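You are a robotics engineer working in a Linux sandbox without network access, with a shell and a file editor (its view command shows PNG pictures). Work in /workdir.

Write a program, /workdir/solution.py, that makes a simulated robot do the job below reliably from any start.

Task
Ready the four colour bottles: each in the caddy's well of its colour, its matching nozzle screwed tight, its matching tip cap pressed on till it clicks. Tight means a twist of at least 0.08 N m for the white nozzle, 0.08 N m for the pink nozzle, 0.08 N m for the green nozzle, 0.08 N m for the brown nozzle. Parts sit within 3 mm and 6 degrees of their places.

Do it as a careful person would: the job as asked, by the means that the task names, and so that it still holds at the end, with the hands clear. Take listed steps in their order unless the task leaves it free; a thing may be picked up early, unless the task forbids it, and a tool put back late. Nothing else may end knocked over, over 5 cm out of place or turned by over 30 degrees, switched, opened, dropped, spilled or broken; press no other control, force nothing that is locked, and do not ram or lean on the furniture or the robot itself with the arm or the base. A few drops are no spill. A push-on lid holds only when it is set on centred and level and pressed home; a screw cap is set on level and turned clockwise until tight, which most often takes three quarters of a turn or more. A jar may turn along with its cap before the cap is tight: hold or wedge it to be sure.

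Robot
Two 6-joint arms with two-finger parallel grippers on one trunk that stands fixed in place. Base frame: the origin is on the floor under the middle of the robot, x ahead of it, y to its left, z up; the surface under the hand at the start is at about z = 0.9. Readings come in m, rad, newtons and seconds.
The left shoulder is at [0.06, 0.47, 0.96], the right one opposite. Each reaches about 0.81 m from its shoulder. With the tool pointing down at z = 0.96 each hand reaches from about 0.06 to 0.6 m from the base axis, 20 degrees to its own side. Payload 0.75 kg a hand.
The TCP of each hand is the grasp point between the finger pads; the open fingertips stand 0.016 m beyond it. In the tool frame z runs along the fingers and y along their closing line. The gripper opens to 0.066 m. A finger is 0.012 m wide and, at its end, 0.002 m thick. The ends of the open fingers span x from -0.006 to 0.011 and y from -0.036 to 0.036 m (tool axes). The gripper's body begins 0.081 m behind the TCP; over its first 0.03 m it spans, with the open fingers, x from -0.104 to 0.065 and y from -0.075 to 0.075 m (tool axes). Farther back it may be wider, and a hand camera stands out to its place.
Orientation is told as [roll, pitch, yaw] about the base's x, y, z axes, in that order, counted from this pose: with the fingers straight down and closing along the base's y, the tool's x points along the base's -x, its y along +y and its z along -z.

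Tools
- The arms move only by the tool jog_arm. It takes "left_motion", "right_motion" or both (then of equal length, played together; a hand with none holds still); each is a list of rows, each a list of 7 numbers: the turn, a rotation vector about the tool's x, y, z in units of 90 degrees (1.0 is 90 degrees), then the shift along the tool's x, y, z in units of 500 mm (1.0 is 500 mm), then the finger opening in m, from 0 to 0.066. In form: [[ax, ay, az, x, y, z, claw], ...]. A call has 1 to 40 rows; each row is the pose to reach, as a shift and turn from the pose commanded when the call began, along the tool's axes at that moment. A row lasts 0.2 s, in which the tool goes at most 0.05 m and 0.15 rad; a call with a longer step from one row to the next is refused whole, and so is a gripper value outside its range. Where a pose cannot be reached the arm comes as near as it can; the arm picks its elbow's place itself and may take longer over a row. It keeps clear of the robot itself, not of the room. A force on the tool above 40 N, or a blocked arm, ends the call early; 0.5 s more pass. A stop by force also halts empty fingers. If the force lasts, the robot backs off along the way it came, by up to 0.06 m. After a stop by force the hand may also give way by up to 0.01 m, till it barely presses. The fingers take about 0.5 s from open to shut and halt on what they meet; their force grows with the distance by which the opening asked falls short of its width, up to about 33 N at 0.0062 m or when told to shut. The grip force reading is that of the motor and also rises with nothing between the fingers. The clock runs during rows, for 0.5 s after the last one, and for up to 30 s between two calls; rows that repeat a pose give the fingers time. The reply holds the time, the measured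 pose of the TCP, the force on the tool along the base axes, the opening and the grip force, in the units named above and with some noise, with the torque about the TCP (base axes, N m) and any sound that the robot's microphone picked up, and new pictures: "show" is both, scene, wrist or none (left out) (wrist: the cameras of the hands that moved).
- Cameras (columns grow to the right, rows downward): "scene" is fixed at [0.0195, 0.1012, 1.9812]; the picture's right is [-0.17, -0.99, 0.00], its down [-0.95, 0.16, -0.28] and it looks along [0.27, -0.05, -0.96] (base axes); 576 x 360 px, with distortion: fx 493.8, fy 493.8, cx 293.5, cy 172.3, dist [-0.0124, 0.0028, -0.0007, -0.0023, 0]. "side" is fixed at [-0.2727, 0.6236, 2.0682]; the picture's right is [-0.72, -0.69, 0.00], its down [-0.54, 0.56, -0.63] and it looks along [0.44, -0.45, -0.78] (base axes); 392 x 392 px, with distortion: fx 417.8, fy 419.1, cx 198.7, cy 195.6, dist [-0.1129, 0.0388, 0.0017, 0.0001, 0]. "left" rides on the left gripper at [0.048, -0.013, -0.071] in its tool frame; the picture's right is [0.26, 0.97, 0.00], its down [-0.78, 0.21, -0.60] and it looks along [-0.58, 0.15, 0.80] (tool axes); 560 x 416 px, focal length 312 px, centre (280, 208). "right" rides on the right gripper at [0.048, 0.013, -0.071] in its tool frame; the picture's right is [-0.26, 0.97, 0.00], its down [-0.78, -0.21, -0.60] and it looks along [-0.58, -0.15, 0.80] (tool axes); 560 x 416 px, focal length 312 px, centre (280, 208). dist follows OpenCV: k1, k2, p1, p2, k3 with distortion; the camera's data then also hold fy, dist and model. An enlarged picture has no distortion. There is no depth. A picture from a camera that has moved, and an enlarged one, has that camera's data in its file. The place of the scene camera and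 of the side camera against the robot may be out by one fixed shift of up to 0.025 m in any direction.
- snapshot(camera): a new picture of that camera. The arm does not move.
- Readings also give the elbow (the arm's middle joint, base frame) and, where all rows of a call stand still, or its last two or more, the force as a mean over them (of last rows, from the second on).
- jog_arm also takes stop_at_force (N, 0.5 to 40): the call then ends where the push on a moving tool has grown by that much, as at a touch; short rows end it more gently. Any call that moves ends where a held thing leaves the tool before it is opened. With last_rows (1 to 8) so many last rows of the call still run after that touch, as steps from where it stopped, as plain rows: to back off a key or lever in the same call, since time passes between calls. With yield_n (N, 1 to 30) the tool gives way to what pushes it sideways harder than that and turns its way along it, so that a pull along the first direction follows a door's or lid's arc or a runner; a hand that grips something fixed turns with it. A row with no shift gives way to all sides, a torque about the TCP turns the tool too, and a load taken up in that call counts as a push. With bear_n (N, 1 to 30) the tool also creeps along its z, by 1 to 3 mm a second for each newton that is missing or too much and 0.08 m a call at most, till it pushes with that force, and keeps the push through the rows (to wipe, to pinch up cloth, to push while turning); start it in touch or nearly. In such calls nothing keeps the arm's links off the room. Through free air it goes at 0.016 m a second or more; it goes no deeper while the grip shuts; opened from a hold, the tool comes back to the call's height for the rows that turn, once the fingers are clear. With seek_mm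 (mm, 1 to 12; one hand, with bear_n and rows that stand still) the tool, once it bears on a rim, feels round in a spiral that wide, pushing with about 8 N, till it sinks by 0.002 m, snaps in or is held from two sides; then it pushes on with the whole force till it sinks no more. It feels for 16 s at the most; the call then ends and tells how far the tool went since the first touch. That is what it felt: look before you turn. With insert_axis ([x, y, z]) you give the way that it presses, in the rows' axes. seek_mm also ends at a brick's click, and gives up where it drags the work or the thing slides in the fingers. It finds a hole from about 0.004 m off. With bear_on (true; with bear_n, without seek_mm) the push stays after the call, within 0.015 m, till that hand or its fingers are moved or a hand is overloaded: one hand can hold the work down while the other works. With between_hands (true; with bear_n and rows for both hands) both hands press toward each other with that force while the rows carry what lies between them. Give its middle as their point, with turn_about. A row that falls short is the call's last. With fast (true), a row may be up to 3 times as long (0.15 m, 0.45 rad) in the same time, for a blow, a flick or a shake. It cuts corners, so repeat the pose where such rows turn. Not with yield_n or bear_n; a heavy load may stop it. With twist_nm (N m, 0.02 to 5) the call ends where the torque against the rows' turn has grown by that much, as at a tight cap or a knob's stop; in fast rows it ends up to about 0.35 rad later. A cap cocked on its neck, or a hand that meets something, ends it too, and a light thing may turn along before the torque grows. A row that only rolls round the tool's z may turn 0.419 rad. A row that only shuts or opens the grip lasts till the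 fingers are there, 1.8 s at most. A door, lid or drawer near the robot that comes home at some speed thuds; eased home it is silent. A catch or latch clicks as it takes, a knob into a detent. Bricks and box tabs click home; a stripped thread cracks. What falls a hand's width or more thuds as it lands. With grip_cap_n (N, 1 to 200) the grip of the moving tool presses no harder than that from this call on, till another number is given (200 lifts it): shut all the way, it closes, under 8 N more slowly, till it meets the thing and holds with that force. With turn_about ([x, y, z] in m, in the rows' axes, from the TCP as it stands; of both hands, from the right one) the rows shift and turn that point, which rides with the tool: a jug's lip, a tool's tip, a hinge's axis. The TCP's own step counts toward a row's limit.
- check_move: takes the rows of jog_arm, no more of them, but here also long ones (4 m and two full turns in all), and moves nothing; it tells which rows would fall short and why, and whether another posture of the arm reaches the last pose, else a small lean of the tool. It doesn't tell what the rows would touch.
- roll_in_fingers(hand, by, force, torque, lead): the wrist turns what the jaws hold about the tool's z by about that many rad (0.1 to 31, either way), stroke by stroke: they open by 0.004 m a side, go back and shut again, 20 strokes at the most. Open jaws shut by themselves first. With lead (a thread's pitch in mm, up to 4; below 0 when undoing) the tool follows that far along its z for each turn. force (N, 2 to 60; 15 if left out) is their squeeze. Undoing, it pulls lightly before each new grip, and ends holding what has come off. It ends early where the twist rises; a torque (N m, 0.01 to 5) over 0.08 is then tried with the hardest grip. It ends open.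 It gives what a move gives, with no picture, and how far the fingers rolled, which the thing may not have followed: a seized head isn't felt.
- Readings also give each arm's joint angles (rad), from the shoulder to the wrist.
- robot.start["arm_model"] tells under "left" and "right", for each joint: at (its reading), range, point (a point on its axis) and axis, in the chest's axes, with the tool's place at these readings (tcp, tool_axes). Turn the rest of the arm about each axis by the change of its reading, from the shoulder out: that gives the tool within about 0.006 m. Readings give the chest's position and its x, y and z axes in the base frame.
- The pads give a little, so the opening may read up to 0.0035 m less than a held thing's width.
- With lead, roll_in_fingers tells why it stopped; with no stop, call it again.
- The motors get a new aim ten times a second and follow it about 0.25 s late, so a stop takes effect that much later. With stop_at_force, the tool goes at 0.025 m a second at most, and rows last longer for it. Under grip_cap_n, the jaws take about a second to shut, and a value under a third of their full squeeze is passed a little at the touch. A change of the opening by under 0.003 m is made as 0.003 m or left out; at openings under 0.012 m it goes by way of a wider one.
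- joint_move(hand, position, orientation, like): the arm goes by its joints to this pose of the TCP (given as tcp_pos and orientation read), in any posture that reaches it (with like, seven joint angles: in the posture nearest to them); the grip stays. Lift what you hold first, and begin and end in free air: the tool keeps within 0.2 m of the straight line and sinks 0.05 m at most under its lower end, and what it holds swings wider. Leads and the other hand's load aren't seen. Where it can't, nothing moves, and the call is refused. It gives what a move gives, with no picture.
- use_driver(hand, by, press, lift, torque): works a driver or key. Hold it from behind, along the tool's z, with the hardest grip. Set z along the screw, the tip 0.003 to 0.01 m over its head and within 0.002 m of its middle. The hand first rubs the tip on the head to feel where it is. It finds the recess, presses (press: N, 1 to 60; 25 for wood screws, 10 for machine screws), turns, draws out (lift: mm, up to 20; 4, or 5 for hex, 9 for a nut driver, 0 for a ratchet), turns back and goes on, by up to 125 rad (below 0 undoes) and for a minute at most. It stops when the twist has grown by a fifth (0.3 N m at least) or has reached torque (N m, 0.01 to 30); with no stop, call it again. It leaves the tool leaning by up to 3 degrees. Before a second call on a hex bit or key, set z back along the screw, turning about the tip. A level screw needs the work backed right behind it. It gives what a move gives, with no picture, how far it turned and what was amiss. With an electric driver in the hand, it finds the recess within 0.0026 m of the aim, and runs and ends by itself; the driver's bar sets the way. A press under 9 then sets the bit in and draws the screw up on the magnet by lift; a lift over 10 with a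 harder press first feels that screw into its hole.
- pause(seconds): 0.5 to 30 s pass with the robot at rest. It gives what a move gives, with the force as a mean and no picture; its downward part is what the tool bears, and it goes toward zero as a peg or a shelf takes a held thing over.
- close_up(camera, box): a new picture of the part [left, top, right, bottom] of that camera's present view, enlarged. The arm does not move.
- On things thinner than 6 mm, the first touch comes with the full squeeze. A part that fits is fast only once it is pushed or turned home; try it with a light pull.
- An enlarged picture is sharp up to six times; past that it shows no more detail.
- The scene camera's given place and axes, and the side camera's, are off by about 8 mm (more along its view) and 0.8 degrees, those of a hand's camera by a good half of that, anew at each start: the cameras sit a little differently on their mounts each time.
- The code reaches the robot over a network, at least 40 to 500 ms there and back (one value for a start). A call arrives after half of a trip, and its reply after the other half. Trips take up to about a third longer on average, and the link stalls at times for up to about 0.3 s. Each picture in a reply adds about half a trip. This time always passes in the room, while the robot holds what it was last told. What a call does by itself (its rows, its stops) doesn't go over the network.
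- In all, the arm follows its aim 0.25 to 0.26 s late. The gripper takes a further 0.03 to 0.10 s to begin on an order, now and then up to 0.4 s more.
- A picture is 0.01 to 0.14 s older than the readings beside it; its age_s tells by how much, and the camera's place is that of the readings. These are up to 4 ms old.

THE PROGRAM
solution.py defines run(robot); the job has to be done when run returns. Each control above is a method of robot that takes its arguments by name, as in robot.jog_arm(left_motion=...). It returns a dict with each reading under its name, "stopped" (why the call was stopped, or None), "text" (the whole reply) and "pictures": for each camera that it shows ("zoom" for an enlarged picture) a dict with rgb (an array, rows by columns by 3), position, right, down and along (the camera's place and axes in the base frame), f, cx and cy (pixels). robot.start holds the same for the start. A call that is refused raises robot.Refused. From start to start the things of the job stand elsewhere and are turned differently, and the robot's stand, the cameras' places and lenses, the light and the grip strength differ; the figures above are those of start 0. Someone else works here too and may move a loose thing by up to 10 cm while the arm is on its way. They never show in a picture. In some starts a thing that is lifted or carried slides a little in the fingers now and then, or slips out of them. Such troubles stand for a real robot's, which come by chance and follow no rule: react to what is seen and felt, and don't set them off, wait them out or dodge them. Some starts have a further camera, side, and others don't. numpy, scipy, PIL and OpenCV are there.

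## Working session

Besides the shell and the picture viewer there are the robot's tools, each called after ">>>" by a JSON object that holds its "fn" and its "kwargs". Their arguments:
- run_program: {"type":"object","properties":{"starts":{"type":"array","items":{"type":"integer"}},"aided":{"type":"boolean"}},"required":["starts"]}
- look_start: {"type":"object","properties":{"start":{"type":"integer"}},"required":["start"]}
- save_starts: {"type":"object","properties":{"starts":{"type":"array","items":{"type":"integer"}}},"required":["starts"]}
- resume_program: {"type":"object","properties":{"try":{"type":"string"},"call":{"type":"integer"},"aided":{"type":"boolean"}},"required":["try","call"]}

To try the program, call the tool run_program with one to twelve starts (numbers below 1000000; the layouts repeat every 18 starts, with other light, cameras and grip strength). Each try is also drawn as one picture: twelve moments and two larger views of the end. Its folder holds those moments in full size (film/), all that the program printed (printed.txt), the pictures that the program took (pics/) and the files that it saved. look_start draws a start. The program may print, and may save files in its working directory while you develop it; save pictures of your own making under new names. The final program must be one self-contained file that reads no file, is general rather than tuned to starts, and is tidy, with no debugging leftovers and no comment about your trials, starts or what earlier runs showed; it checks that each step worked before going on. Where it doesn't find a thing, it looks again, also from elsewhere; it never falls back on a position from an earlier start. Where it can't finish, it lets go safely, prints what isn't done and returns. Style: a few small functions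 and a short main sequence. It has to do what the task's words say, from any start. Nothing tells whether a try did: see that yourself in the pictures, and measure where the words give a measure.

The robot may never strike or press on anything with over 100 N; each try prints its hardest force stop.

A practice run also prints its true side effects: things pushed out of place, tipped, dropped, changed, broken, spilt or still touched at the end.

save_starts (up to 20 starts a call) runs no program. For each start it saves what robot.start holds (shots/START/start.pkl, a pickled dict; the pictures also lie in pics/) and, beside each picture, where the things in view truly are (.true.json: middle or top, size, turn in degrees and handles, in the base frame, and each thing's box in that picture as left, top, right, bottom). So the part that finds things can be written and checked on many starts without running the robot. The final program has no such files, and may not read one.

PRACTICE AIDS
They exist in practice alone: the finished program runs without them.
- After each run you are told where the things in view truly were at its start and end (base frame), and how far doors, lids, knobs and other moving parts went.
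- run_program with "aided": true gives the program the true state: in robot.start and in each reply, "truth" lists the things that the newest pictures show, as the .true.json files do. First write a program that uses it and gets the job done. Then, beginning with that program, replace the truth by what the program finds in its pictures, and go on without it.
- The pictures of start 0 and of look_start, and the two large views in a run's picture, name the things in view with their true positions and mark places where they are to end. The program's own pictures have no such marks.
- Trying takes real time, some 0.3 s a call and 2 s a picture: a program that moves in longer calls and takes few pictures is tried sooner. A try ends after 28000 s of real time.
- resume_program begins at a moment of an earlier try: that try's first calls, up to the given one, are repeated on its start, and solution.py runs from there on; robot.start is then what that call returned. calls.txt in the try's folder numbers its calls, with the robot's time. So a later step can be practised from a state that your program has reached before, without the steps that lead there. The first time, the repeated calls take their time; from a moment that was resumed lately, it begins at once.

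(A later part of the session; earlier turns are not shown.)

```bash
cd /workdir && sed -n 1,520p solution.py
```

```text
"""Ready four colour bottles: bottles into the caddy, nozzles screwed tight, tip caps clicked on.

Each hand is first calibrated on its own fingers and on the caddy. Things are found by fitting
their shapes to the pictures of the hand cameras, and are looked at again before and after each step.
Lengths are in m, angles in rad, poses are 4 x 4 matrices in the base frame.
"""
import copy
import itertools

import cv2
import numpy as np
from numpy.linalg import inv, norm
from scipy.optimize import least_squares
from scipy.spatial.transform import Rotation

X, Y, UP = np.eye(3)
DEG = np.pi / 180
COLOURS = ("white", "pink", "green", "brown")
TABLE = 0.9


class Trouble(Exception):
    """A step did not work out."""


class Stopped(Trouble):
    """The robot ended a move early."""


# ---------------------------------------------------------------- geometry

def unit(v):
    return np.asarray(v, float) / norm(v, axis=-1, keepdims=True)


def turn(vector):
    return cv2.Rodrigues(np.asarray(vector, float))[0]


def rotvec(R):
    return Rotation.from_matrix(R).as_rotvec()


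def pose(R=np.eye(3), p=(0, 0, 0)):
    T = np.eye(4)
    T[:3, :3], T[:3, 3] = R, p
    return T


def apply(T, points):
    return np.asarray(points) @ T[:3, :3].T + T[:3, 3]


def shifted(T, by):
    return pose(T[:3, :3], T[:3, 3] + by)


def nudged(T, step):
    """T turned by step[:3] about its own origin and shifted by step[3:]."""
    return pose(turn(step[:3]) @ T[:3, :3], T[:3, 3] + step[3:])


def between(A, B):
    """The step that nudges A into B."""
    return np.r_[rotvec(B[:3, :3] @ A[:3, :3].T), B[:3, 3] - A[:3, 3]]


def line(A, B, step, arc):
    """Poses from A (left out) to B, no farther apart than this step and arc."""
    way = between(A, B)
    count = int(max(norm(way[:3]) / arc, norm(way[3:]) / step)) + 1
    return [nudged(A, way * k / count) for k in range(1, count + 1)]


def angle(a, b):
    return np.arccos(np.clip(unit(a) @ unit(b), -1, 1))


def heading(azimuth):
    return np.array([np.cos(azimuth), np.sin(azimuth), 0])


def azimuth_of(v):
    return np.arctan2(v[1], v[0])


def frame(axis, p=(0, 0, 0)):
    """A pose whose z is the given axis."""
    z = unit(axis)
    x = unit(np.cross(Y if abs(z[1]) < 0.9 else X, z))
    return pose(np.stack([x, np.cross(z, x), z], 1), p)


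def leaning(azimuth, tilt, roll=0.0):
    """Axes of a tool whose fingers lean from straight down toward the azimuth."""
    return turn(UP * azimuth) @ turn(Y * (np.pi - tilt)) @ turn(UP * roll)


# ---------------------------------------------------------------- kinematics

UPPER_ARM, FOREARM, HAND = np.array([0.0596, 0, 0.3]), 0.3, 0.1997
LOWEST = np.array([-1.9, -1.815, 0.5, -3.054, 0.15, -3.054])
HIGHEST = np.array([1.9, 1.221, 3.106, 3.054, 2.199, 3.054])
STIFFNESS = np.array([43, 250, 235, 67, 80, 16])


def forward(shoulder, q, links=False):
    """The tool's pose at these joint angles; with links, also the elbow and the wrist."""
    upper = turn(UP * q[0]) @ turn(Y * q[1])
    fore = upper @ turn(Y * q[2])
    R = fore @ turn(UP * q[3]) @ turn(Y * q[4]) @ turn(UP * q[5])
    elbow = shoulder + upper @ UPPER_ARM
    wrist = elbow + fore[:, 2] * FOREARM
    T = pose(R, wrist + R[:, 2] * HAND)
    return (T, elbow, wrist) if links else T


def inverse(shoulder, T):
    """Joint angles for a pose, with the wrist bent forward; the arm is stretched out if the pose is too far."""
    wrist = T[:3, 3] - T[:3, 2] * HAND - shoulder
    upper, crank = norm(UPPER_ARM), np.arctan2(UPPER_ARM[0], UPPER_ARM[2])
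    bend = (wrist @ wrist - upper ** 2 - FOREARM ** 2) / (2 * upper * FOREARM)
    bend, swing = np.arccos(np.clip(bend, -1, 1)), np.arctan2(wrist[1], wrist[0])
    lift = (np.arctan2(norm(wrist[:2]), wrist[2]) - crank
            - np.arctan2(FOREARM * np.sin(bend), upper + FOREARM * np.cos(bend)))
    M = (turn(UP * swing) @ turn(Y * (lift + bend + crank))).T @ T[:3, :3]
    return np.array([swing, lift, bend + crank, np.arctan2(M[1, 2], M[0, 2]),
                     np.arccos(np.clip(M[2, 2], -1, 1)), np.arctan2(M[2, 1], -M[2, 0])])


def leeway(q):
    """How far the joints stay from their limits, from a straight elbow or wrist, and from folding over the shoulder."""
    ahead = (turn(Y * q[1]) @ UPPER_ARM)[0] + FOREARM * np.sin(q[1] + q[2])
    return min((q - LOWEST).min(), (HIGHEST - q).min(), 4 * (ahead - 0.06))


def sag(shoulder, q):
    """How far the soft joints hang below their command under the arm's own weight."""
    T, elbow, wrist = forward(shoulder, q, links=True)
    ahead = heading(q[0])
    hand = (T[:3, :3] @ [-0.01, 0, 0.08]) * 0.7
    at_elbow = (wrist - elbow) * 1.075 + hand
    at_shoulder = (elbow - shoulder) * 2.0 + at_elbow
    torque = 9.81 * np.cross(hand, -UP)
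    roll = unit(wrist - elbow)
    pitch = turn(roll * q[3]) @ np.cross(UP, ahead)
    return np.array([0, 0.030 * at_shoulder @ ahead, 0.034 * at_elbow @ ahead,
                     0.015 * torque @ roll, 0.012 * torque @ pitch, 0])


def windup(shoulder, q, force):
    """How far the commands must lead the soft joints for the tool to push with this force."""
    slopes = [forward(shoulder, q + step)[:3, 3] - forward(shoulder, q)[:3, 3] for step in np.eye(6) * 1e-4]
    return np.dot(slopes, force) * 1e4 / STIFFNESS


# ---------------------------------------------------------------- pictures and edge fitting

def camera_pose(picture):
    axes = np.stack([picture["right"], picture["down"], picture["along"]], 1)
    return pose(Rotation.from_matrix(axes).as_matrix(), picture["position"])


class View:
    """A picture, the pose of its camera, and the pixels that no finger hides."""

    def __init__(self, picture, T, gains=1.0):
        self.image = cv2.GaussianBlur(np.asarray(picture["rgb"] * gains, np.float32), (0, 0), 0.7)
        self.f, self.centre, self.T = picture["f"], np.array([picture["cx"], picture["cy"]]), T
        self.free = np.ones(self.image.shape[:2], np.float32)
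        self.free[:2] = self.free[-2:] = self.free[:, :2] = self.free[:, -2:] = 0
        self.inside = self.outside = np.ones_like(self.free)

    def project(self, points, T=None):
        T = self.T if T is None else T
        local = (np.asarray(points) - T[:3, 3]) @ T[:3, :3]
        return self.centre + self.f * local[..., :2] / np.maximum(local[..., 2:], 0.005)

    def hide(self, points):
        """Mark what lies behind the hull of these points as hidden."""
        hull = cv2.convexHull(np.clip(self.project(points), -2e4, 2e4).astype(np.int32))
        cv2.fillConvexPoly(self.free, hull, 0)
        cv2.polylines(self.free, [hull], True, 0, int(3 + self.f / 200))

    def sees(self, pixels):
        return sample(self.free, pixels) > 0.99

    def expect(self, colour):
        """Make edges count for less unless they have this colour inside them and another outside."""
        soft = cv2.GaussianBlur(self.image, (0, 0), 1)
        light, a, b = np.moveaxis(tones(soft), -1, 0)
        if colour == "white":
            self.inside = 0.3 + 0.7 * np.exp(-(a * a + b * b) / 0.2)
        else:
            own = np.minimum(2 * likeness(soft, colour), 1).astype(np.float32)
            self.inside, self.outside = np.maximum(own, np.clip((1.95 - light) / 0.15, 0.3, 1)), 1 - 0.6 * own

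    def fitness(self, pixels, across):
        return sample(self.inside, pixels - across) * sample(self.outside, pixels + across)

    def normals(self, points, tangents, T=None):
        pixels = self.project(points, T)
        along = unit(self.project(points + 1e-5 * tangents, T) - pixels + 1e-12)
        return pixels, along[:, ::-1] * [-1, 1]

    def edges(self, pixels, normals, reach):
        """The likeliest colour edge across each outline point: its pixel and its strength."""
        steps = np.arange(-reach - 1, reach + 1.01, 0.5)
        spots = pixels[:, None] + steps[:, None] * normals[:, None]
        along = 1.5 * normals[:, None, ::-1] * [-1, 1]
        profile = np.mean([sample(self.image, spots + side * along) for side in (-1, 0, 1)], 0)
        slope = norm(profile[:, 2:] - profile[:, :-2], axis=-1)
        before, here, after = slope[:, :-2], slope[:, 1:-1], slope[:, 2:]
        strength = here * (here >= before) * (here >= after) * self.fitness(spots[:, 2:-2], 5 * normals[:, None])
        best = np.arange(len(pixels)), (strength * np.exp(-(steps[2:-2] / reach) ** 2)).argmax(1)
        a, b, c = before[best], here[best], after[best]
        offset = steps[2:-2][best[1]] + 0.5 * np.clip(0.5 * (a - c) / np.minimum(a - 2 * b + c, -1e-6), -1, 1)
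        found = pixels + offset[:, None] * normals
        return found, b * (strength[best] > 0) * self.sees(found)


def sample(image, pixels):
    """The image's values at pixel positions; zero outside it."""
    flat = np.asarray(pixels, np.float32).reshape(-1, 2) - 0.5
    grid = np.resize(flat, (-(-len(flat) // 512), 512, 2))
    values = cv2.remap(image, grid, None, cv2.INTER_LINEAR).reshape(-1, *image.shape[2:])
    return values[:len(flat)].reshape(*np.shape(pixels)[:-1], *image.shape[2:])


def tones(rgb):
    """Brightness, red against green, and green against blue; the light only shifts these."""
    logs = np.log(np.asarray(rgb, np.float32) + 8)
    return logs @ np.array([[0.17, 2, 0], [0.17, -2, 1.5], [0.17, 0, -1.5]], np.float32)


def grey_gains(views):
    """Factors for red, green and blue that make the table in these views grey."""
    pixels = np.vstack([view.image[::4, ::4].reshape(-1, 3) for view in views])
    light, a, b = tones(pixels).T
    table = pixels[(light > np.median(light)) & (np.hypot(a, b) < 0.35) & (pixels.max(1) < 245)]
    return np.median(table.mean(1, keepdims=True) / table, 0) if len(table) else np.ones(3)


def solve(residuals, size, scale):
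    return least_squares(residuals, np.zeros(size), loss="cauchy", f_scale=scale, x_scale=0.01, max_nfev=8).x


class Trace:
    """Outline points of a shape, and the edges found for them in one view."""

    def __init__(self, view, points, pixels, normals, reach, weakest=4):
        found, strength = view.edges(pixels, normals, reach)
        keep = strength > weakest
        self.view, self.shown, self.strength = view, int(view.sees(pixels).sum()), strength[keep]
        self.points, self.found, self.normals = points[keep], found[keep], normals[keep]

    def misses(self, T, camera=None):
        """Distances in pixels between those edges and the shape at pose T."""
        return ((self.view.project(apply(T, self.points), camera) - self.found) * self.normals).sum(1)


def trace_edges(view, T, points, tangents, reach, camera=None, weakest=4):
    return Trace(view, points, *view.normals(apply(T, points), tangents @ T[:3, :3].T, camera), reach, weakest)


# ---------------------------------------------------------------- the fingers

FINGER_END = np.array([0.0029, 0, 0.0163])


def finger_edges(opening):
    """Points and directions, in the tool frame, of the straight edges at the ends of both fingers."""
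    lines = (([0.0049, 0.0023, 0], [0.2103, 0.4236, -1], np.linspace(0.001, 0.022, 12)),
             ([-0.0049, 0, 0], [-0.3494, 0.097, -1], np.linspace(0.001, 0.04, 16)),
             ([-0.0049, 0, 0], [1, 0, 0], np.linspace(0.0015, 0.0085, 8)))
    points = np.vstack([FINGER_END + Y * opening / 2 + a + np.outer(t, d) for a, d, t in lines])
    tangents = np.vstack([np.tile(d, (len(t), 1)) for a, d, t in lines])
    return np.vstack([points, points * [1, -1, 1]]), np.vstack([tangents, tangents * [1, -1, 1]])


BLADE = np.array([(-4.9, 0, 0), (4.9, 0, 0), (-4.9, 2.3, 0), (4.9, 2.3, 0),
                  (-31, 7.3, -75), (-31, 11.5, -75), (16, 4.8, -53), (16, 24.7, -53)]) / 1000
KNUCKLE = np.array([(18 + 6.7 * np.cos(a), y, -64.7 + 6.7 * np.sin(a)) for a in np.arange(7) * 30 * DEG
                    for y in (7.7, 25.7)] + [(x, y, -96) for x in (-20, 25) for y in (9, 25.7)]) / 1000


def finger(block, opening, side):
    return (FINGER_END + Y * opening / 2 + block) * [1, side, 1]


def hide_fingers(view, tool, opening):
    for side, block in itertools.product((1, -1), (BLADE, KNUCKLE)):
        view.hide(apply(tool, finger(block, opening, side)))


def fit_mount(mount, shots):
    """The camera's true pose in the tool frame from (view, opening) pairs, and the share of edges that fit."""
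    view, opening = shots[0]
    points, tangents = finger_edges(opening)
    across = 5 * view.normals(points, tangents, mount)[1]
    shifts = list(itertools.product(range(-10, 11), range(-10, 11), range(-12, 21))) @ mount[:3, :3].T * 0.0015
    pixels, grey = view.project(points - shifts[:, None], mount), view.image.max(2)
    sides = sample(grey, pixels + across), sample(grey, pixels - across)
    contrast = np.clip(abs(sides[0] - sides[1]), 0, 60) * (np.minimum(*sides) < 80)
    step = np.r_[0, 0, 0, shifts[(contrast.sum(1) - 5e5 * (shifts ** 2).sum(1)).argmax()]]
    for reach in (8, 5, 3, 2):
        traces = [trace_edges(v, np.eye(4), *finger_edges(w), reach, nudged(mount, step), 15) for v, w in shots]

        def misses(x):
            return np.concatenate([t.misses(np.eye(4), nudged(mount, step + x)) for t in traces])

        step = step + solve(lambda x: np.r_[misses(x), 30 * (step + x)], 6, reach / 4)
    return nudged(mount, step), (abs(misses(np.zeros(6))) < 0.7).sum() / len(points) / len(shots)


# ---------------------------------------------------------------- the caddy

CADDY_SIZE, WELL_RADIUS = np.array([0.288, 0.09, 0.042]), 0.0232
WELLS = {colour: np.array([(k - 1.5) * 0.068, 0.0072, 0]) for k, colour in enumerate(COLOURS)}
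LABEL_SIZE, LABEL_SHIFT = (0.048, 0.017), -0.0395 * Y
LABEL_RGB = dict(white=(215, 208, 205), pink=(200, 95, 130), green=(100, 150, 80), brown=(88, 65, 56))


def rectangle(centre, width, depth, step):
    points, tangents = [], []
    for along, out, length, gap in ((X, Y, width, depth), (Y, X, depth, width)):
        count = round(length / step)
        for t, side in itertools.product((np.arange(count) + 0.5) / count - 0.5, (0.5, -0.5)):
            points.append(centre + along * t * length + out * side * gap)
            tangents.append(along)
    return np.array(points), np.array(tangents)


def caddy_edges():
    """Points and directions of the edges on the caddy's top, whose middle is the origin."""
    ring = np.array([heading(a) for a in np.arange(24) * 15 * DEG])
    lines = [rectangle(np.zeros(3), *CADDY_SIZE[:2], 0.0075)]
    for well in WELLS.values():
        lines += [(well + WELL_RADIUS * ring - 0.002 * UP, np.cross(UP, ring)),
                  rectangle(well + LABEL_SHIFT, *LABEL_SIZE, 0.004)]
    return [np.vstack(part) for part in zip(*lines)]


def caddy_spots():
    """Points on the caddy's top and the tones expected there."""
    spots = [((x, y, 0), (178, 138, 90)) for x in np.linspace(-0.136, 0.136, 5) for y in (-0.03, 0.005, 0.036)]
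    for colour, well in WELLS.items():
        spots += [(well + 0.012 * heading(a * DEG), (72, 52, 34)) for a in (30, 150, 270)]
        spots += [(well + LABEL_SHIFT + x * X, LABEL_RGB[colour]) for x in (-0.012, 0.012)]
    return np.array([s[0] for s in spots]), tones([s[1] for s in spots])


CADDY_EDGES, CADDY_SPOTS = caddy_edges(), caddy_spots()


def caddy_pose(x, y, yaw):
    return pose(turn(UP * yaw), (x, y, TABLE + CADDY_SIZE[2]))


def search_caddy(view, middle, span, yaws):
    """The caddy's pose within span of middle at which the colours match best."""
    spots, expected = CADDY_SPOTS
    steps = np.arange(-span, span + 1e-6, 0.006)
    places = np.array([(middle[0] + x, middle[1] + y, 0) for x in steps for y in steps])
    image, best = tones(view.image), (None, -1.0)
    for yaw in yaws:
        pixels = view.project(places[:, None] + apply(caddy_pose(0, 0, yaw), spots))
        seen = view.sees(pixels)[..., None]
        count = seen.sum(1, keepdims=True) + 1e-6
        a, b = ((t - (t * seen).sum(1, keepdims=True) / count) * seen for t in (sample(image, pixels), expected))
        match = (a * b).sum((1, 2)) / np.sqrt((a * a).sum((1, 2)) * (b * b).sum((1, 2)) + 1e-6)
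        match *= np.minimum(count.ravel() / (0.7 * len(spots)), 1)
        if match.max() > best[1]:
            best = caddy_pose(*places[match.argmax(), :2], yaw), match.max()
    return best[0]


def trace_caddy(view, caddy):
    """Let the caddy's edges settle on a view from a rough pose; returns the edges that fit, or None, and its pose."""
    settled = caddy
    for reach in (10, 7, 5, 3, 2, 1.5):
        trace = trace_edges(view, settled, *CADDY_EDGES, reach)
        if len(trace.points) < 60:
            return None, caddy
        settled = nudged(settled, solve(lambda x: trace.misses(nudged(settled, x)), 6, reach / 4))
    good = abs(trace.misses(settled)) < 0.6
    trace.points, trace.found, trace.normals = trace.points[good], trace.found[good], trace.normals[good]
    return trace if good.sum() > max(120, 0.62 * trace.shown) else None, caddy


# ---------------------------------------------------------------- bottles, nozzles and caps

class Shape:
    """A solid of revolution about z, made of convex pieces given as (height, radius) in mm.

    It can rest at the given tilts (degrees). A grip is (height, width, depth in the fingers, opening) in mm.
    Set loosely in its place it overlaps its seat by sunk, and made fast it goes deeper by draw (mm).
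    """

    def __init__(self, name, pieces, tilts=(0,), grips=(), sunk=0, draw=0):
        ring = np.array([heading(a) for a in np.arange(40) * 9 * DEG])
        self.pieces = [np.vstack([ring * r + UP * z for z, r in piece]) / 1000 for piece in pieces]
        self.name, self.tilts, self.points = name, np.array(tilts) * DEG, np.vstack(self.pieces)
        self.radius, _, self.length = self.points.max(0)
        self.grips, self.sunk, self.draw = np.array(grips) / 1000, sunk / 1000, draw / 1000
        self.drums = np.array([(p[:, 2].min(), p[:, 2].max(), p[:, 0].max()) for p in self.pieces])

    def resting(self, spot, tilt, azimuth):
        """Its pose when it rests with its middle over the spot."""
        T = pose(turn(UP * azimuth) @ turn(Y * tilt))
        return shifted(T, spot - np.r_[self.middle(T)[:2], self.foot(T)])

    def foot(self, T):
        return apply(T, self.points)[:, 2].min()

    def distance(self, T, points):
        """How far the points lie outside it."""
        local = (points - T[:3, 3]) @ T[:3, :3]
        out, z = norm(local[:, :2], axis=1), local[:, 2]
        return np.min([np.maximum(out - r, np.maximum(low - z, z - high)) for low, high, r in self.drums], 0)

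    def middle(self, T):
        return apply(T, UP * self.length / 2)

    def outline(self, view, T, count=160):
        """Points of the silhouette, their pixels and their outward normals."""
        flats = [view.project(apply(T, piece)).astype(np.float32) for piece in self.pieces]
        hulls = [cv2.convexHull(flat, returnPoints=False).ravel() for flat in flats]
        step = max(2.0, sum(cv2.arcLength(f[h], True) for f, h in zip(flats, hulls)) / count)
        found = []
        for k, (piece, flat, a) in enumerate(zip(self.pieces, flats, hulls)):
            b = np.roll(a, -1)
            marks = np.r_[0, np.cumsum(norm(flat[b] - flat[a], axis=1))]
            at = np.arange(step / 2, marks[-1], step)
            edge = np.searchsorted(marks, at) - 1
            share = ((at - marks[edge]) / np.diff(marks)[edge])[:, None]
            points = piece[a[edge]] * (1 - share) + piece[b[edge]] * share
            pixels, clear = view.project(apply(T, points)), np.ones(len(at), bool)
            for other in (f[h] for j, (f, h) in enumerate(zip(flats, hulls)) if j != k):
                clear &= np.array([cv2.pointPolygonTest(other, p, True) < -1 for p in pixels.tolist()], bool)
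            found.append((points[clear], pixels[clear], unit(flat[b] - flat[a])[edge][clear, ::-1] * [1, -1]))
        return [np.vstack(part) for part in zip(*found)]

    def hide(self, view, T):
        for piece in self.pieces:
            view.hide(apply(T, piece))


BOTTLE = Shape("bottle", [[(0, 19.4), (3, 22.5), (92.8, 22.5), (94.8, 21.5), (103.9, 10.1)],
                          [(103.9, 10.9), (117, 10.9), (119, 10.2)]],
               (0, 90), [(113, 21.8, 6.5, 34), (72, 45, 10, 60)], 30)
NOZZLE = Shape("nozzle", [[(0, 14.85), (0.3, 15), (15, 15), (15.7, 14.3)], [(15.7, 7.2), (33.7, 5.15)],
                          [(33.7, 2.96), (42.7, 2.96), (44.8, 1.83)]],
               (0, 114, 90), [(9, 30, 6, 42), (9, 30, 5, 36)], 8.3, 4.5)
CAP = Shape("tip cap", [[(0, 6.5), (16.3, 6.5), (17.3, 5.97), (19, 3)]],
            (0, 90), [(9.5, 13, 4.5, 22), (9.5, 13, 3, 18)], 9.8, 1)

RESTING = (0.02, 0.02, 0.4, 0.01, 0.01, 0.003)
SEATED = (0.02, 0.02, 0.4, 0.002, 0.002, 0.002)
ASKEW = (0.2, 0.2, 0.4, 0.01, 0.01, 0.005)
GRIPPED = (0.03, 0.1, 0.03, 0.003, 0.001, 0.003)


def fit_shape(shape, view, T, slack=RESTING, axes=np.eye(3), widest=0.004):
    """Let a shape's outline settle on a view; returns its pose and the share of the outline that fits.

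    Slack tells how far it may turn about and shift along the given axes; widest, how far edges are looked for.
    """
    middle, step = pose(p=shape.middle(T)), np.zeros(6)
    pixel = norm(shape.middle(T) - view.T[:3, 3]) / view.f

    def moved(x):
        return middle @ pose(turn(axes @ x[:3]), axes @ x[3:]) @ inv(middle) @ T

    for reach in np.r_[np.geomspace(widest, 0.0004, 6), 0.0004]:
        trace = Trace(view, *shape.outline(view, moved(step)), max(1.5, reach / pixel), 1.5)
        sure = np.minimum((trace.strength - 1.5) / 5, 1)
        for _ in range(3):
            misses = np.array([trace.misses(moved(x)) * pixel for x in step + np.eye(7, 6, -1) * 1e-5])
            slopes = (misses[1:] - misses[0]) / 1e-5
            weighted = slopes * sure * (reach / 0.002) / (reach ** 2 / 4 + 4 * misses[0] ** 2)
            step -= np.linalg.solve(weighted @ slopes.T + np.diag(np.power(slack, -2.0)),
                                    weighted @ misses[0] + step / np.square(slack))
    good = abs(trace.misses(moved(step))) < max(0.7, 0.00025 / pixel)
    return moved(step), sure[good].sum() / max(trace.shown, 30)


HUES = dict(pink=-18, brown=21, green=128, board=214)


def likeness(rgb, colour):
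    """How much (0 to 1) pixels look like the colour."""
    light, a, b = np.moveaxis(tones(rgb), -1, 0)
    if colour == "white":
        return np.exp(-(a * a + b * b) / 0.03) * np.clip((light - 2.1) / 0.2, 0, 1)
    off = np.angle((a + 1j * b) * np.exp(-1j * HUES[colour] * DEG))
    return np.exp(-(off / 0.35) ** 2) * np.clip(np.hypot(a, b) / 0.15 - 0.8, 0, 1)


def colour_of(shape, view, T):
    """The colour that the shape's lower half shows toward the camera, or None."""
    side = unit(apply(inv(T), view.T[:3, 3]) * [1, 1, 0] + 1e-9) * shape.radius * 0.8
    points = [turn(UP * a) @ side + UP * h * shape.drums[0, 1]
              for a in np.linspace(-0.9, 0.9, 9) for h in np.linspace(0.12, 0.6, 9)]
    pixels = view.project(apply(T, points))
    shown = sample(view.image, pixels)[view.sees(pixels)]
    shares = {c: likeness(shown, c).sum() / max(len(shown), 10) * (0.5 if c == "white" else 1) for c in COLOURS}
    return max(shares, key=shares.get) if max(shares.values()) > 0.2 else None


def lattice(span, step, across=X, along=Y):
    steps = np.arange(-(span // step), span // step + 1) * step
    return np.array([across * a + along * b for a in steps for b in steps])


def rough_poses(shape, view, poses, shifts):
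    """The poses, each at its best few shifts, ranked by the contrast across their outlines."""
    ranked = []
    for T in poses:
        points, _, normals = shape.outline(view, T, 50)
```

```bash
cd /workdir && sed -n 520,1100p solution.py
```

```text
        points, _, normals = shape.outline(view, T, 50)
        pixels = view.project(apply(T, points) + shifts[:, None])
        across = normals * shape.radius / 8 * view.f / norm(shape.middle(T) - view.T[:3, 3])
        contrast = norm(sample(view.image, pixels - across) - sample(view.image, pixels + across), axis=-1)
        seen = view.sees(pixels - across) & view.sees(pixels + across)
        votes = np.sqrt(np.minimum(contrast * view.fitness(pixels, across) / 50, 1))
        score = (votes * seen).sum(1) / (seen.sum(1) + 15)
        for _ in range(1 + 3 // len(poses)):
            ranked.append((score.max(), shifted(T, shifts[score.argmax()])))
            score[norm(shifts - shifts[score.argmax()], axis=1) < shape.radius / 3] = 0
    return [T for score, T in sorted(ranked, key=lambda entry: -entry[0])]


def recognise(shape, view, poses, span, slack=RESTING, axes=np.eye(3), plane=(X, Y)):
    """Of these poses, shifted in a plane by up to span, the one that fits best, and the share that fits."""
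    starts = []
    for T in rough_poses(shape, view, poses, lattice(span, shape.radius / 7, *plane)):
        if len(starts) < 5 and all(len(poses) == 1 or angle(T[:3, 2], other[:3, 2]) > 0.3 for other in starts):
            starts.append(T)
    return best_fit(fit_shape(shape, view, T, slack, axes, shape.radius / 4) for T in starts)


def best_fit(fits):
    return max(fits, key=lambda fit: fit[1])


def fit_near(shape, view, T, slack=RESTING, axes=np.eye(3)):
    return best_fit(fit_shape(shape, view, T, slack, axes, widest) for widest in (0.001, 0.004))


def fit_askew(shape, view, fit):
    """A fit of a resting shape, or a clearly better one in which it leans on something."""
    other = fit_near(shape, view, fit[0], ASKEW) if fit[1] < 0.85 else fit
    return other if other[1] > fit[1] + 0.12 else fit


def recognise_resting(shape, view, spot, span):
    """The best fit of a shape that rests, in any of its ways, within span of a spot."""
    return best_fit(recognise(shape, view, [shape.resting(spot, tilt, azimuth * DEG)
                                            for azimuth in range(0, 360, 10 if tilt else 360)], span)
                    for tilt in shape.tilts)


# ---------------------------------------------------------------- an arm

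OPEN = 0.066
FRICTION = np.array([0.003, 0.007, 0.006, 0.002, 0.002, 0.002])


class Arm:
    """One arm: its calibration, where its tool truly is, and its moves."""

    def __init__(self, robot, side):
        self.robot, self.side, self.sign = robot, side, 1 if side == "right" else -1
        self.shoulder = np.add(robot.start["chest position"], robot.start["arm_model"][side]["point"][1])
        self.signs = np.array([self.sign, 1, 1, self.sign, 1, self.sign])
        look = unit([-0.5767, -0.1529 * self.sign, 0.8025])
        right = unit(np.cross([-0.7757, -0.2056 * self.sign, -0.5966], look))
        self.mount = pose(np.stack([right, np.cross(look, right), look], 1), [0.04804, 0.01275 * self.sign, -0.0709])
        lens = robot.start["pictures"][side]
        ahead = np.subtract(lens["position"], robot.start[side + "_tcp_pos"]) @ lens["along"] - self.mount[:3, 3] @ look
        self.listed_mount = shifted(self.mount, look * ahead * (abs(ahead) > 0.001))
        self.home = pose(leaning(0, 0), [0.27, -0.47 * self.sign, 1.17])
        self.offsets, self.biases, self.gains = np.zeros(11), [], 1.0
        self.opening, self.held, self.hold, self.heard = OPEN, None, None, ""
        self.read(robot.start)
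        self.relax()

    def read(self, reply):
        self.reply, value = reply, lambda name: np.array(reply[f"{self.side}_{name}"])
        self.joints = value("joint angles")[[0, 1, 3, 4, 5, 6]] * self.signs
        self.width = float(value("gripper_width"))
        self.heard += "".join(reply["text"].split("heard")[1:])
        self.reading = pose(Rotation.from_euler("xyz", value("orientation")).as_matrix() @ np.diag([-1, 1, -1]),
                            value("tcp_pos"))
        if self.side in reply.get("pictures", {}):
            self.biases.append(between(self.reading, self.tool_of(reply["pictures"][self.side])))
        if self.biases:
            self.reading = nudged(self.reading, np.mean(self.biases, 0))

    def relax(self):
        """Take the command to be where the arm now hangs, as it is after a stop."""
        self.aim = forward(self.shoulder, self.joints - sag(self.shoulder, self.joints))
        self.goal, self.lead, self.trim = self.tool, np.zeros(6), np.zeros(3)

    def tool_of(self, picture):
        return camera_pose(picture) @ inv(self.listed_mount)

    def base(self, offsets):
        return pose(turn(np.r_[offsets[6:8], 0]), self.shoulder + offsets[8:]) @ pose(p=-self.shoulder)

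    def corrected(self, reading, joints, offsets):
        """The true pose for a reading, given the errors of the six joints and of the arm's base."""
        return (self.base(offsets) @ forward(self.shoulder, joints + offsets[:6])
                @ inv(forward(self.shoulder, joints)) @ reading)

    @property
    def tool(self):
        return self.corrected(self.reading, self.joints, self.offsets)

    @property
    def posture(self):
        return self.joints + self.offsets[:6]

    @property
    def gripping(self):
        return self.opening == 0 and self.width > 0.6 * self.hold.width and "left the tool" not in self.reply["text"]

    def reach(self, T):
        return inverse(self.shoulder, inv(self.base(self.offsets)) @ T)

    def tool_at(self, q):
        return self.base(self.offsets) @ forward(self.shoulder, q)

    def leeway(self, q):
        return min(leeway(q), leeway(q - self.offsets[:6]))

    def command(self, T, push=np.zeros(3)):
        """The joint angles to ask for so that the tool truly comes to T and pushes with a force."""
        q = self.reach(shifted(T, self.trim))
        return q - self.offsets[:6] - sag(self.shoulder, q) + windup(self.shoulder, q, push)

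    def send(self, aims, **options):
        """Jog through commanded poses."""
        aims = [T for A, B in zip([self.aim] + aims, aims) for T in line(A, B, 0.045, 0.14)]
        for start in range(0, len(aims), 21):
            steps = [inv(self.aim) @ T for T in aims[start:start + 21]]
            rows = [[*rotvec(S[:3, :3]) / (90 * DEG), *S[:3, 3] / 0.5, self.opening] for S in steps]
            self.read(self.robot.jog_arm(**{self.side + "_motion": np.array(rows).tolist()}, **options))
            self.aim = self.aim @ steps[-1]
            if self.reply["stopped"]:
                self.relax()
                raise Stopped(f"the {self.side} arm was {self.reply['stopped']}")

    def follow(self, path, push=np.zeros(3), **options):
        """Move through these true poses, leading each joint by its friction."""
        commands, aims = [self.command(self.goal)] + [self.command(T, push) for T in path], []
        for last, q in zip(commands, commands[1:]):
            self.lead = np.clip(self.lead + 4 * (q - last), -FRICTION, FRICTION)
            aims.append(forward(self.shoulder, q + self.lead))
        self.goal = path[-1]
        self.send(aims, **options)

    def glide(self, goal, step=0.012, **options):
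        self.follow(line(self.goal, goal, step, 0.11), **options)

    def ease(self):
        """Stop pushing, and stay where the tool has come to."""
        self.goal = self.tool
        self.follow([self.goal] * 2)

    def settle(self, goal, way, tolerance=0.0007, tries=5):
        """Run up to the goal along a way, always alike so that the joints' friction repeats, till the miss is gone."""
        for length in (0.012, 0.018, 0.024, 0.03):
            run = self.command(goal) - self.command(shifted(goal, -way * length))
            run = np.copysign(np.maximum(abs(run), 3 * FRICTION) + 2 * FRICTION, run)
            if self.tool_at(self.reach(goal) - run)[2, 3] > goal[2, 3] + 0.008:
                break
        for _ in range(tries):
            self.goal, self.lead = goal, np.copysign(FRICTION, run)
            q = self.command(goal) + self.lead
            self.send([forward(self.shoulder, q - run * back) for back in (1, 1, 0.6, 0.3, 0.1, 0)])
            miss = goal[:3, 3] - self.tool[:3, 3]
            self.trim = np.clip(self.trim + miss * (0.9 if norm(miss) > 0.002 else 0.5), -0.012, 0.012)
            if norm(np.cross(miss, way)) < tolerance and abs(miss @ way) < 2.5 * tolerance:
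                return

    def swing(self, goal):
        """Go to a pose by the joints, into the usual posture."""
        q = self.command(goal)
        T = forward(self.shoulder, q)
        angles = Rotation.from_matrix(T[:3, :3] * [-1, 1, -1]).as_euler("xyz")
        self.read(self.robot.joint_move(hand=self.side, position=T[:3, 3].tolist(), orientation=angles.tolist(),
                                        like=np.insert(q * self.signs, 2, 0).tolist()))
        self.aim, self.goal = T, goal

    def grip(self, opening, **options):
        self.opening = opening
        self.send([self.aim] * 2, **options)

    def view(self, picture):
        tool = self.corrected(self.tool_of(picture), self.joints, self.offsets)
        view = View(picture, tool @ self.mount, self.gains)
        hide_fingers(view, tool, self.width)
        view.arm, view.reading, view.joints = self, self.tool_of(picture), self.joints
        return view

    def look(self):
        return self.view(self.robot.snapshot(camera=self.side)["pictures"][self.side])

    def zoom(self, points):
        """An enlarged picture of where these points lie."""
        lens = self.robot.start["pictures"][self.side]
        pixels, size = View(lens, self.tool @ self.mount).project(points), np.array(np.shape(lens["rgb"])[1::-1])
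        low, high = np.clip(pixels.min(0), 0, size), np.clip(pixels.max(0), 0, size)
        half = size / 2 * np.clip(((high - low + 30) / size).max(), 1 / 5, 1)
        middle = np.clip((low + high) / 2, half, size - half)
        box = np.r_[middle - half, middle + half].round().astype(int).tolist()
        return self.view(self.robot.close_up(camera=self.side, box=box)["pictures"]["zoom"])

    def vantages(self, eye, target):
        """Tool poses, handiest first, that put the camera at eye with the target clear of the fingers."""
        ray = frame(self.mount[:3, :3] @ [0, -0.15, 1], self.mount[:3, 3])
        poses = [frame(np.subtract(target, eye), eye) @ pose(turn(UP * spin)) @ inv(ray)
                 for spin in np.arange(0, 360, 15) * DEG]
        return sorted((T for T in poses if self.leeway(self.reach(T)) > 0.12),
                      key=lambda T: norm(self.reach(T)[3:] - self.joints[3:]) + abs(self.reach(T)[3]))


# ---------------------------------------------------------------- maps of the table

CELL, BOARD = 0.002, 0.008
GRID = np.stack(np.meshgrid(np.arange(0.14, 0.8, CELL), np.arange(-0.8, 0.66, CELL), [0], indexing="ij"), -1)[:, :, 0]


def cells(points):
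    """The indices of the map cells under these points."""
    index = np.round((np.asarray(points) - GRID[0, 0])[..., :2] / CELL).astype(int)
    return tuple(np.clip(index, 0, np.subtract(GRID.shape[:2], 1)).T)


def disc(radius):
    return cv2.getStructuringElement(cv2.MORPH_ELLIPSE, (2 * round(radius / CELL) + 1,) * 2)


def blurred(layer, radius):
    return cv2.GaussianBlur(layer, (0, 0), radius / CELL)


def overlay(views, measure, height, spread=0.0, quantile=0.5):
    """A measure of the pictures laid on the level plane at this height, as the views agree on it."""
    layers = []
    for view in views:
        pixels = view.project(GRID + UP * height)
        seen = sample(cv2.erode(view.free, np.ones((7, 7))), pixels) > 0.99
        layer = cv2.dilate(sample(measure(view.image).astype(np.float32), pixels) * seen, disc(spread))
        layers.append(np.where(seen, layer, np.nan))
    rank = np.round((np.isfinite(layers).sum(0) - 1) * quantile - 0.01).astype(int)
    return np.nan_to_num(np.take_along_axis(np.sort(layers, 0), rank[None], 0)[0])


def edginess(image):
    return np.hypot(*np.gradient(cv2.GaussianBlur(tones(image)[..., 0], (0, 0), 1.5)))


def map_boards(views):
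    """Where the blue boards lie."""
    blue = overlay(views, lambda image: likeness(image, "board"), TABLE + BOARD, quantile=0.7) > 0.4
    blue = cv2.morphologyEx(blue.astype(np.uint8), cv2.MORPH_OPEN, disc(0.006))
    boards = np.zeros_like(blue)
    for contour in cv2.findContours(blue, cv2.RETR_EXTERNAL, cv2.CHAIN_APPROX_SIMPLE)[0]:
        box = cv2.minAreaRect(contour)
        if 0.12 < min(box[1]) * CELL and max(box[1]) * CELL < 0.26:
            cv2.fillConvexPoly(boards, cv2.boxPoints(box).round().astype(np.int32), 1)
    return boards


def map_clutter(views, known):
    """Where other things stand: whatever shows edges in most views outside the known region, and all behind it."""
    busy = (overlay(views, edginess, TABLE, 0.012, 0.35) > 0.011) & ~known
    busy = cv2.morphologyEx(busy.astype(np.uint8), cv2.MORPH_OPEN, disc(0.012))
    return np.maximum.accumulate(cv2.erode(busy, disc(0.008)), 0)


def likely_spots(views, shape, colour, boards, old_edges, region, level):
    """The places in a region that look most like a thing of this size and colour, best first.

    A white thing on the grey table shows only by its edges, so these count, unless they are known to be old.
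    """
    height, size = level + min(shape.radius, 0.016), shape.radius
    layer = overlay(views, lambda image: likeness(image, colour), height)
    edges = overlay(views, edginess, height, size / 2)
    busy = np.minimum(edges / 0.015, 1) * (1 - cv2.dilate(boards, disc(0.01)))
    if colour == "white":
        fresh = 0.5 * busy if old_edges is None else (edges - cv2.dilate(old_edges, disc(size / 2))) / 0.015
        layer *= np.clip(fresh, cv2.erode(boards, disc(0.004)), 1)
    layer, busy = blurred(layer, size * 0.6), blurred(busy, size * 0.6)
    ring = [(heading(a)[:2] * (size * 2 + 0.012) / CELL).round().astype(int) for a in np.arange(12) * 30 * DEG]
    score = layer - np.sort([np.roll(layer + 0.3 * busy, step, (0, 1)) for step in ring], 0)[7]
    score[~region] = -1
    while score.max() > 0.03:
        spot = GRID.reshape(-1, 3)[score.argmax()]
        score[norm(GRID - spot, axis=-1) < size * 2] = -1
        yield spot


# ---------------------------------------------------------------- what is where

def slab(front, back, counts):
    """Points that fill the solid between two rectangles, each (x0, x1, y0, y1, z) in mm."""
    layers = [np.add(front, np.subtract(back, front) * t ** 1.6) for t in np.linspace(0, 1, counts[2])]
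    return np.array([(x, y, z) for x0, x1, y0, y1, z in layers
                     for x in np.linspace(x0, x1, counts[0]) for y in np.linspace(y0, y1, counts[1])]) / 1000


FINGER = np.vstack([slab((-2, 7.8, 0, 2.3, 16.3), (-16, 19, 5, 25, -37), (3, 2, 8)),
                    slab((-24, 28, 6, 26, -48), (-30, 22, 7, 28, -68), (3, 2, 2))])
PALM = np.vstack([slab((-27, 24, -75, 75, -78), (-27, 24, -75, 75, -105), (4, 9, 2)),
                  slab((40, 65, -26, 26, -74), (40, 65, -26, 26, -97), (2, 4, 2)),
                  slab((-106, -70, -24, 24, -86), (-112, -40, -24, 24, -128), (4, 4, 3)),
                  slab((-30, 24, -24, 24, -125), (-35, 35, -35, 35, -230), (3, 3, 5))])
CADDY_BOX = np.array(list(itertools.product((-0.5, 0.5), (-0.5, 0.5), (-1, 0)))) * CADDY_SIZE


def bulk(arm, q, opening):
    """Points on the hand and forearm in this posture, and the room that each of them wants."""
    T, elbow, wrist = forward(arm.shoulder, q, links=True)
    hand = np.vstack([FINGER + Y * opening / 2, (FINGER + Y * opening / 2) * [1, -1, 1], PALM])
    points = np.vstack([apply(T, hand), np.linspace(wrist, elbow, 6)])
    return apply(arm.base(arm.offsets), points), np.r_[np.minimum((FINGER_END[2] - hand[:, 2]) / 12, 0.008), [0.05] * 6]


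class Part:
    """A bottle, nozzle or tip cap; its pose is None while it is not known."""

    def __init__(self, shape, colour, seat):
        self.shape, self.colour, self.seat = shape, colour, seat
        self.T, self.last_seen, self.seated, self.done = None, None, False, False
        self.turned, self.presses = 0, 0

    def __str__(self):
        return f"{self.colour} {self.shape.name}"

    @property
    def middle(self):
        return self.shape.middle(self.T)

    def expected_in(self, view):
        if self.shape is not BOTTLE:
            view.expect(self.colour)
        return view

    def lose(self):
        self.T, self.last_seen, self.seated, self.done, self.turned = None, self.middle, False, False, 0


class Scene:
    """The arms, the caddy, the parts, and maps of everything else."""

    def __init__(self, robot):
        self.arms = [Arm(robot, "right"), Arm(robot, "left")]
        self.caddy, self.edges, self.parts, self.bumps = None, None, {}, []
        self.boards = np.zeros(GRID.shape[:2], np.uint8)
        self.clutter = np.ones(GRID.shape[:2]), np.zeros(GRID.shape[:2])
        for colour in COLOURS:
            seat = None
            for shape in (BOTTLE, NOZZLE, CAP):
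                seat = self.parts[shape, colour] = Part(shape, colour, seat)

    @property
    def front(self):
        """An x from which on there is table."""
        return GRID[self.boards > 0][:, 0].min() if self.boards.any() else self.caddy[0, 3] - 0.1

    def known(self, but=None):
        return [part for part in self.parts.values() if part.T is not None and part is not but]

    def other(self, arm):
        return self.arms[self.arms[0] is arm]

    def by_distance(self, point):
        return sorted(self.arms, key=lambda arm: norm(arm.shoulder - point))

    def floor(self, points):
        return TABLE + BOARD * self.boards[cells(points)]

    def from_caddy(self, points):
        """How far the points lie beside the caddy."""
        return norm(np.maximum(abs(apply(inv(self.caddy), points)) - CADDY_SIZE / 2, 0)[..., :2], axis=-1)

    def ground(self, point):
        """The height at which a thing rests at this point."""
        return self.floor(point) if self.from_caddy(point) else self.caddy[2, 3]

    def place_of(self, part):
        """The pose at which a part is to be set down."""
        top = (apply(self.caddy, WELLS[part.colour]) if part.seat is None
               else apply(part.seat.T, UP * part.seat.shape.length))
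        return pose(p=top - UP * part.shape.sunk)

    def fast(self, part):
        """The pose of a seated part when it and all below it are fast."""
        below = self.caddy[2, 3] if part.seat is None else self.fast(part.seat)[2, 3] + part.seat.shape.length
        return pose(p=[*part.middle[:2], below - part.shape.sunk - part.shape.draw])

    def gaps(self, points, wanted, but=None):
        """The least gaps, beyond what is wanted, from these points to the clutter, table, caddy and each part."""
        side, top = (layer[cells(points)] for layer in self.clutter)
        gaps = [(np.maximum(side, points[:, 2] - top) - wanted).min(),
                (points[:, 2] + 0.0005 - self.floor(points) - wanted).min() * 4, 1]
        if self.caddy is not None:
            local = apply(inv(self.caddy), points) + UP * CADDY_SIZE[2] / 2
            gaps[2] = ((abs(local) - CADDY_SIZE / 2).max(1) - wanted).min()
        for part in self.known(but):
            near = norm(points - part.T[:3, 3], axis=1) < part.shape.length + wanted + 0.04
            gaps.append((part.shape.distance(part.T, points[near]) - wanted[near]).min() if near.any() else 1)
        return np.array(gaps)

    def crowding(self, gaps, but):
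        """The cost of these gaps. Things whose bounds are only guessed or that would roll aside may be overlapped."""
        firm = np.array([False, True, True] + [part.seated or part.shape is BOTTLE for part in self.known(but)])
        if gaps[firm].min() < -0.003:
            return np.inf
        return 6 * np.exp(-max(gaps.min(), 0) / 0.003) + np.maximum(-gaps, 0) @ np.where(firm, 3000, 700)

    def mask(self, view, part):
        """Hide in a view what stands in front of a part."""
        eye = view.T[:3, 3]
        for other in self.known(part):
            if other is not part.seat and (other.seat is part and other.seated
                                           or norm(other.middle - eye) < norm(part.middle - eye)):
                other.shape.hide(view, other.T)
        if part.shape is BOTTLE and part.seated:
            view.hide(apply(part.T, BOTTLE.pieces[0].clip(None, [1, 1, BOTTLE.sunk + 0.004])))
        return view


# ---------------------------------------------------------------- planning

BACK_OFF = 0.045


def backed(tool, by=BACK_OFF):
    return tool @ pose(p=-UP * by)


def spun(T, spin):
    return T @ pose(turn(UP * spin))


class Hold:
    """A way to hold a shape: the fingers close across its axis and lean away from it. H is its pose in the tool."""

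    def __init__(self, grip, lean, roll, rank=0):
        height, self.width, depth, self.opening = grip
        self.H = inv(pose(leaning(0, lean, roll), UP * height) @ pose(p=UP * depth - FINGER_END))
        self.lean, self.cost = lean, 0.5 * lean + 2.5 * rank


def holds(shape):
    return [Hold(grip, lean * DEG, roll, rank) for rank, grip in enumerate(shape.grips)
            for lean in range(0, 121, 15) for roll in (0, np.pi)]


def end_holds(shape):
    """Holds by the two ends, which only serve to get a cap out of a tight spot."""
    return [Hold((CAP.length / 2, CAP.length, 0.0035, 0.028), 90 * DEG, roll * DEG, 1)
            for roll in (90, -90) if shape is CAP]


def effort(scene, arm, tools, opening, part):
    """What it costs to work at these tool poses: much near things and limits, endless where it cannot be done."""
    postures = [arm.reach(T) for T in tools]
    slack = min(map(arm.leeway, postures))
    if slack < 0.04:
        return np.inf
    gaps = np.min([scene.gaps(*bulk(arm, q, opening), part) for q in postures[:2]], 0)
    bumps = sum(norm(between(tools[0], bump) * [1, 1, 1, 7, 7, 7]) < 0.6 for bump in scene.bumps)
    return scene.crowding(gaps, part) + 2 * np.exp(-slack / 0.15) + 0.15 * abs(postures[0][3]) + 15 * bumps


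def best_way(scene, arm, part, T, hold):
    """The cheapest tool pose at which the arm has the part, at pose T, in this hold; and its cost."""
    tools = [spun(T, spin) @ inv(hold.H) for spin in np.arange(0, 360, 15) * DEG]
    ways = [(effort(scene, arm, [G, backed(G), shifted(G, UP * (part.shape.sunk + 0.018))], hold.opening, part), G)
            for G in tools if G[2, 2] < 0.1]
    return min(ways, key=lambda way: way[0], default=(np.inf, None))


def costs(scene, part, T, choices):
    """The cost of each (arm, hold) that works for the part at pose T."""
    ways = {(arm, hold): best_way(scene, arm, part, T, hold)[0] + hold.cost for arm, hold in choices}
    return {choice: cost for choice, cost in ways.items() if cost < np.inf}


def best_move(start, end):
    return min(((start[choice] + end[choice], choice) for choice in start if choice in end),
               key=lambda move: move[0], default=(np.inf, None))


def free_spots(scene, part, count):
    """Level places with much room around them: so many for both arms, and as many near the part."""
    spots = GRID[::10, ::10].reshape(-1, 3) + UP * TABLE
    spots = spots[(spots[:, 0] > scene.front + 0.01) & (abs(spots[:, 1]) < 0.55) & (spots[:, 0] < 0.55)]
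    ring = np.array([heading(a) for a in np.arange(8) * 45 * DEG]) * (part.shape.length / 4 + 0.015)
    spots = [p + UP * (scene.floor(p) - TABLE) for p in spots if np.ptp(scene.floor(p + ring)) == 0]
    rooms = [scene.gaps(p + UP * np.array([[0.02], [0.1]]), np.zeros(2), part).min() for p in spots]
    chosen = []
    for span in (lambda p: max(norm(p - arm.shoulder) for arm in scene.arms), lambda p: norm(p - part.middle) / 2):
        ranked = sorted((span(p) - 1.5 * min(room, 0.07), k) for k, (p, room) in enumerate(zip(spots, rooms))
                        if room > part.shape.radius + 0.02)
        wanted = len(chosen) + count
        for _, k in ranked:
            if len(chosen) < wanted and all(norm(spots[k] - p) > 0.085 / count ** 0.5 for p in chosen):
                chosen.append(spots[k])
    return chosen


def rests(scene, part, tilts, count=3, step=45):
    """Poses in which a part may rest on free spots, at these tilts and turned in steps of so many degrees."""
    for spot, tilt in itertools.product(free_spots(scene, part, count), tilts):
        for azimuth in range(0, 360, step if tilt else 360):
            yield part.shape.resting(spot, tilt, azimuth * DEG)


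def plan(scene, part):
    """The next move for a part: the arm, the hold, and a resting pose if it cannot go straight to its place.

    The costlier the best move so far, the more resting poses are weighed.
    """
    usual, tilts = holds(part.shape), part.shape.tilts[:1 if part.shape is BOTTLE else 2]
    start = costs(scene, part, part.T, itertools.product(scene.arms, usual + end_holds(part.shape)))
    end = costs(scene, part, scene.place_of(part), itertools.product(scene.arms, usual))
    best = *best_move(start, end), None
    for enough, *options in ((7, tilts[:1]), (12, tilts[1:]), (24, tilts, 10, 15)):
        for rest in itertools.takewhile(lambda _: start and best[0] > enough, rests(scene, part, *options)):
            onward = best_move(costs(scene, part, rest, end), end)[0] + 2
            if onward + min(start.values(), default=np.inf) < best[0]:
                cost, choice = best_move(start, costs(scene, part, rest, start))
                best = min(best, (cost + onward, choice, rest), key=lambda move: move[0])
    if best[1] is None:
        part.lose()
        raise Trouble(f"there is no way to move the {part}")
    return *best[1], best[2]


def route(arm, start, end, height, climb):
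    """Postures from start to end, by the joints; the shoulder raises the tool to height over a share of the way."""
    def raised(q, to):
        p = arm.tool_at(q)[:3, 3]
        most = np.eye(6)[1] * max(to - p[2], 0) / max(norm((p - arm.shoulder)[:2]), 0.2)
        return next((r for r in np.linspace(q - most, q, 12) if leeway(r) >= min(leeway(q), 0.12)), q)

    corners, path = [start, raised(start, min(height, 0.98) if climb else height),
                     raised(start + (end - start) * climb, height), raised(end, height), end], []
    for a, b in zip(corners, corners[1:]):
        count = int(norm((b - a) * [0.55, 0.55, 0.45, 0.3, 0.33, 0.27]) / (0.018 if arm.held else 0.032) + 0.99)
        path += [*np.linspace(a, b, count + 1)[1:], b] if count else []
    return path or [end]


def travel(scene, arm, goal, opening=None):
    """Take the hand, and what it holds, to a pose by the lowest route that stays clear of everything."""
    if norm(scene.other(arm).tool[:3, 3] - scene.other(arm).home[:3, 3]) > 0.05 and goal is not arm.home:
        travel(scene, scene.other(arm), scene.other(arm).home)
    start, end, routes = arm.posture, arm.reach(goal), []
    if arm.leeway(end) < 0:
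        raise Trouble(f"the {arm.side} arm cannot reach {goal[:3, 3].round(3)}")
    arm.opening, arm.trim = arm.opening if opening is None else opening, np.zeros(3)

    def spare(q):
        points, wanted = bulk(arm, q, max(arm.width, arm.opening))
        if arm.held:
            load = apply(arm.tool_at(q) @ arm.hold.H, arm.held.shape.points[::4])
            points, wanted = np.vstack([points, load]), np.r_[wanted, np.zeros(len(load))]
        along = min(norm(arm.tool_at(q)[:3, 3] - T[:3, 3]) for T in (arm.tool, goal))
        return scene.gaps(points, wanted + min(along / 4, 0.025), arm.held)

    enough = np.minimum(spare(start), spare(end)).clip(None, 0) - 0.002
    for height, climb in itertools.product((0, *np.arange(0.98, 1.35, 0.06)), (0.8, 0.5, 0.25, 0) if arm.held else [0]):
        path = route(arm, start, end, height, climb)
        routes.append((min((spare(q) - enough).min() for q in path), path))
        if routes[-1][0] > 0:
            break
    arm.follow([arm.tool_at(q) for q in max(routes, key=lambda entry: entry[0])[1]])
    if norm(between(arm.tool, goal)[3:]) > 0.03:
        arm.swing(arm.home)
        raise Trouble(f"the {arm.side} arm did not get to {goal[:3, 3].round(3)}")


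# ---------------------------------------------------------------- calibration

def aim(scene, arm, eye, target):
    """Bring a hand's camera, with the fingers open, to look at the target from about this place."""
    inward = unit((arm.shoulder - eye) * [1, 1, 0])
    for way, step in itertools.product((inward, -inward), np.arange(0, 0.3, 0.02)):
        for T in arm.vantages(eye + (way + UP / 3) * step, target):
            if scene.gaps(*bulk(arm, arm.reach(T), OPEN)).min() > 0.005:
                return travel(scene, arm, T, OPEN)
    raise Trouble(f"the {arm.side} hand cannot look at {np.round(target, 2)}")
```

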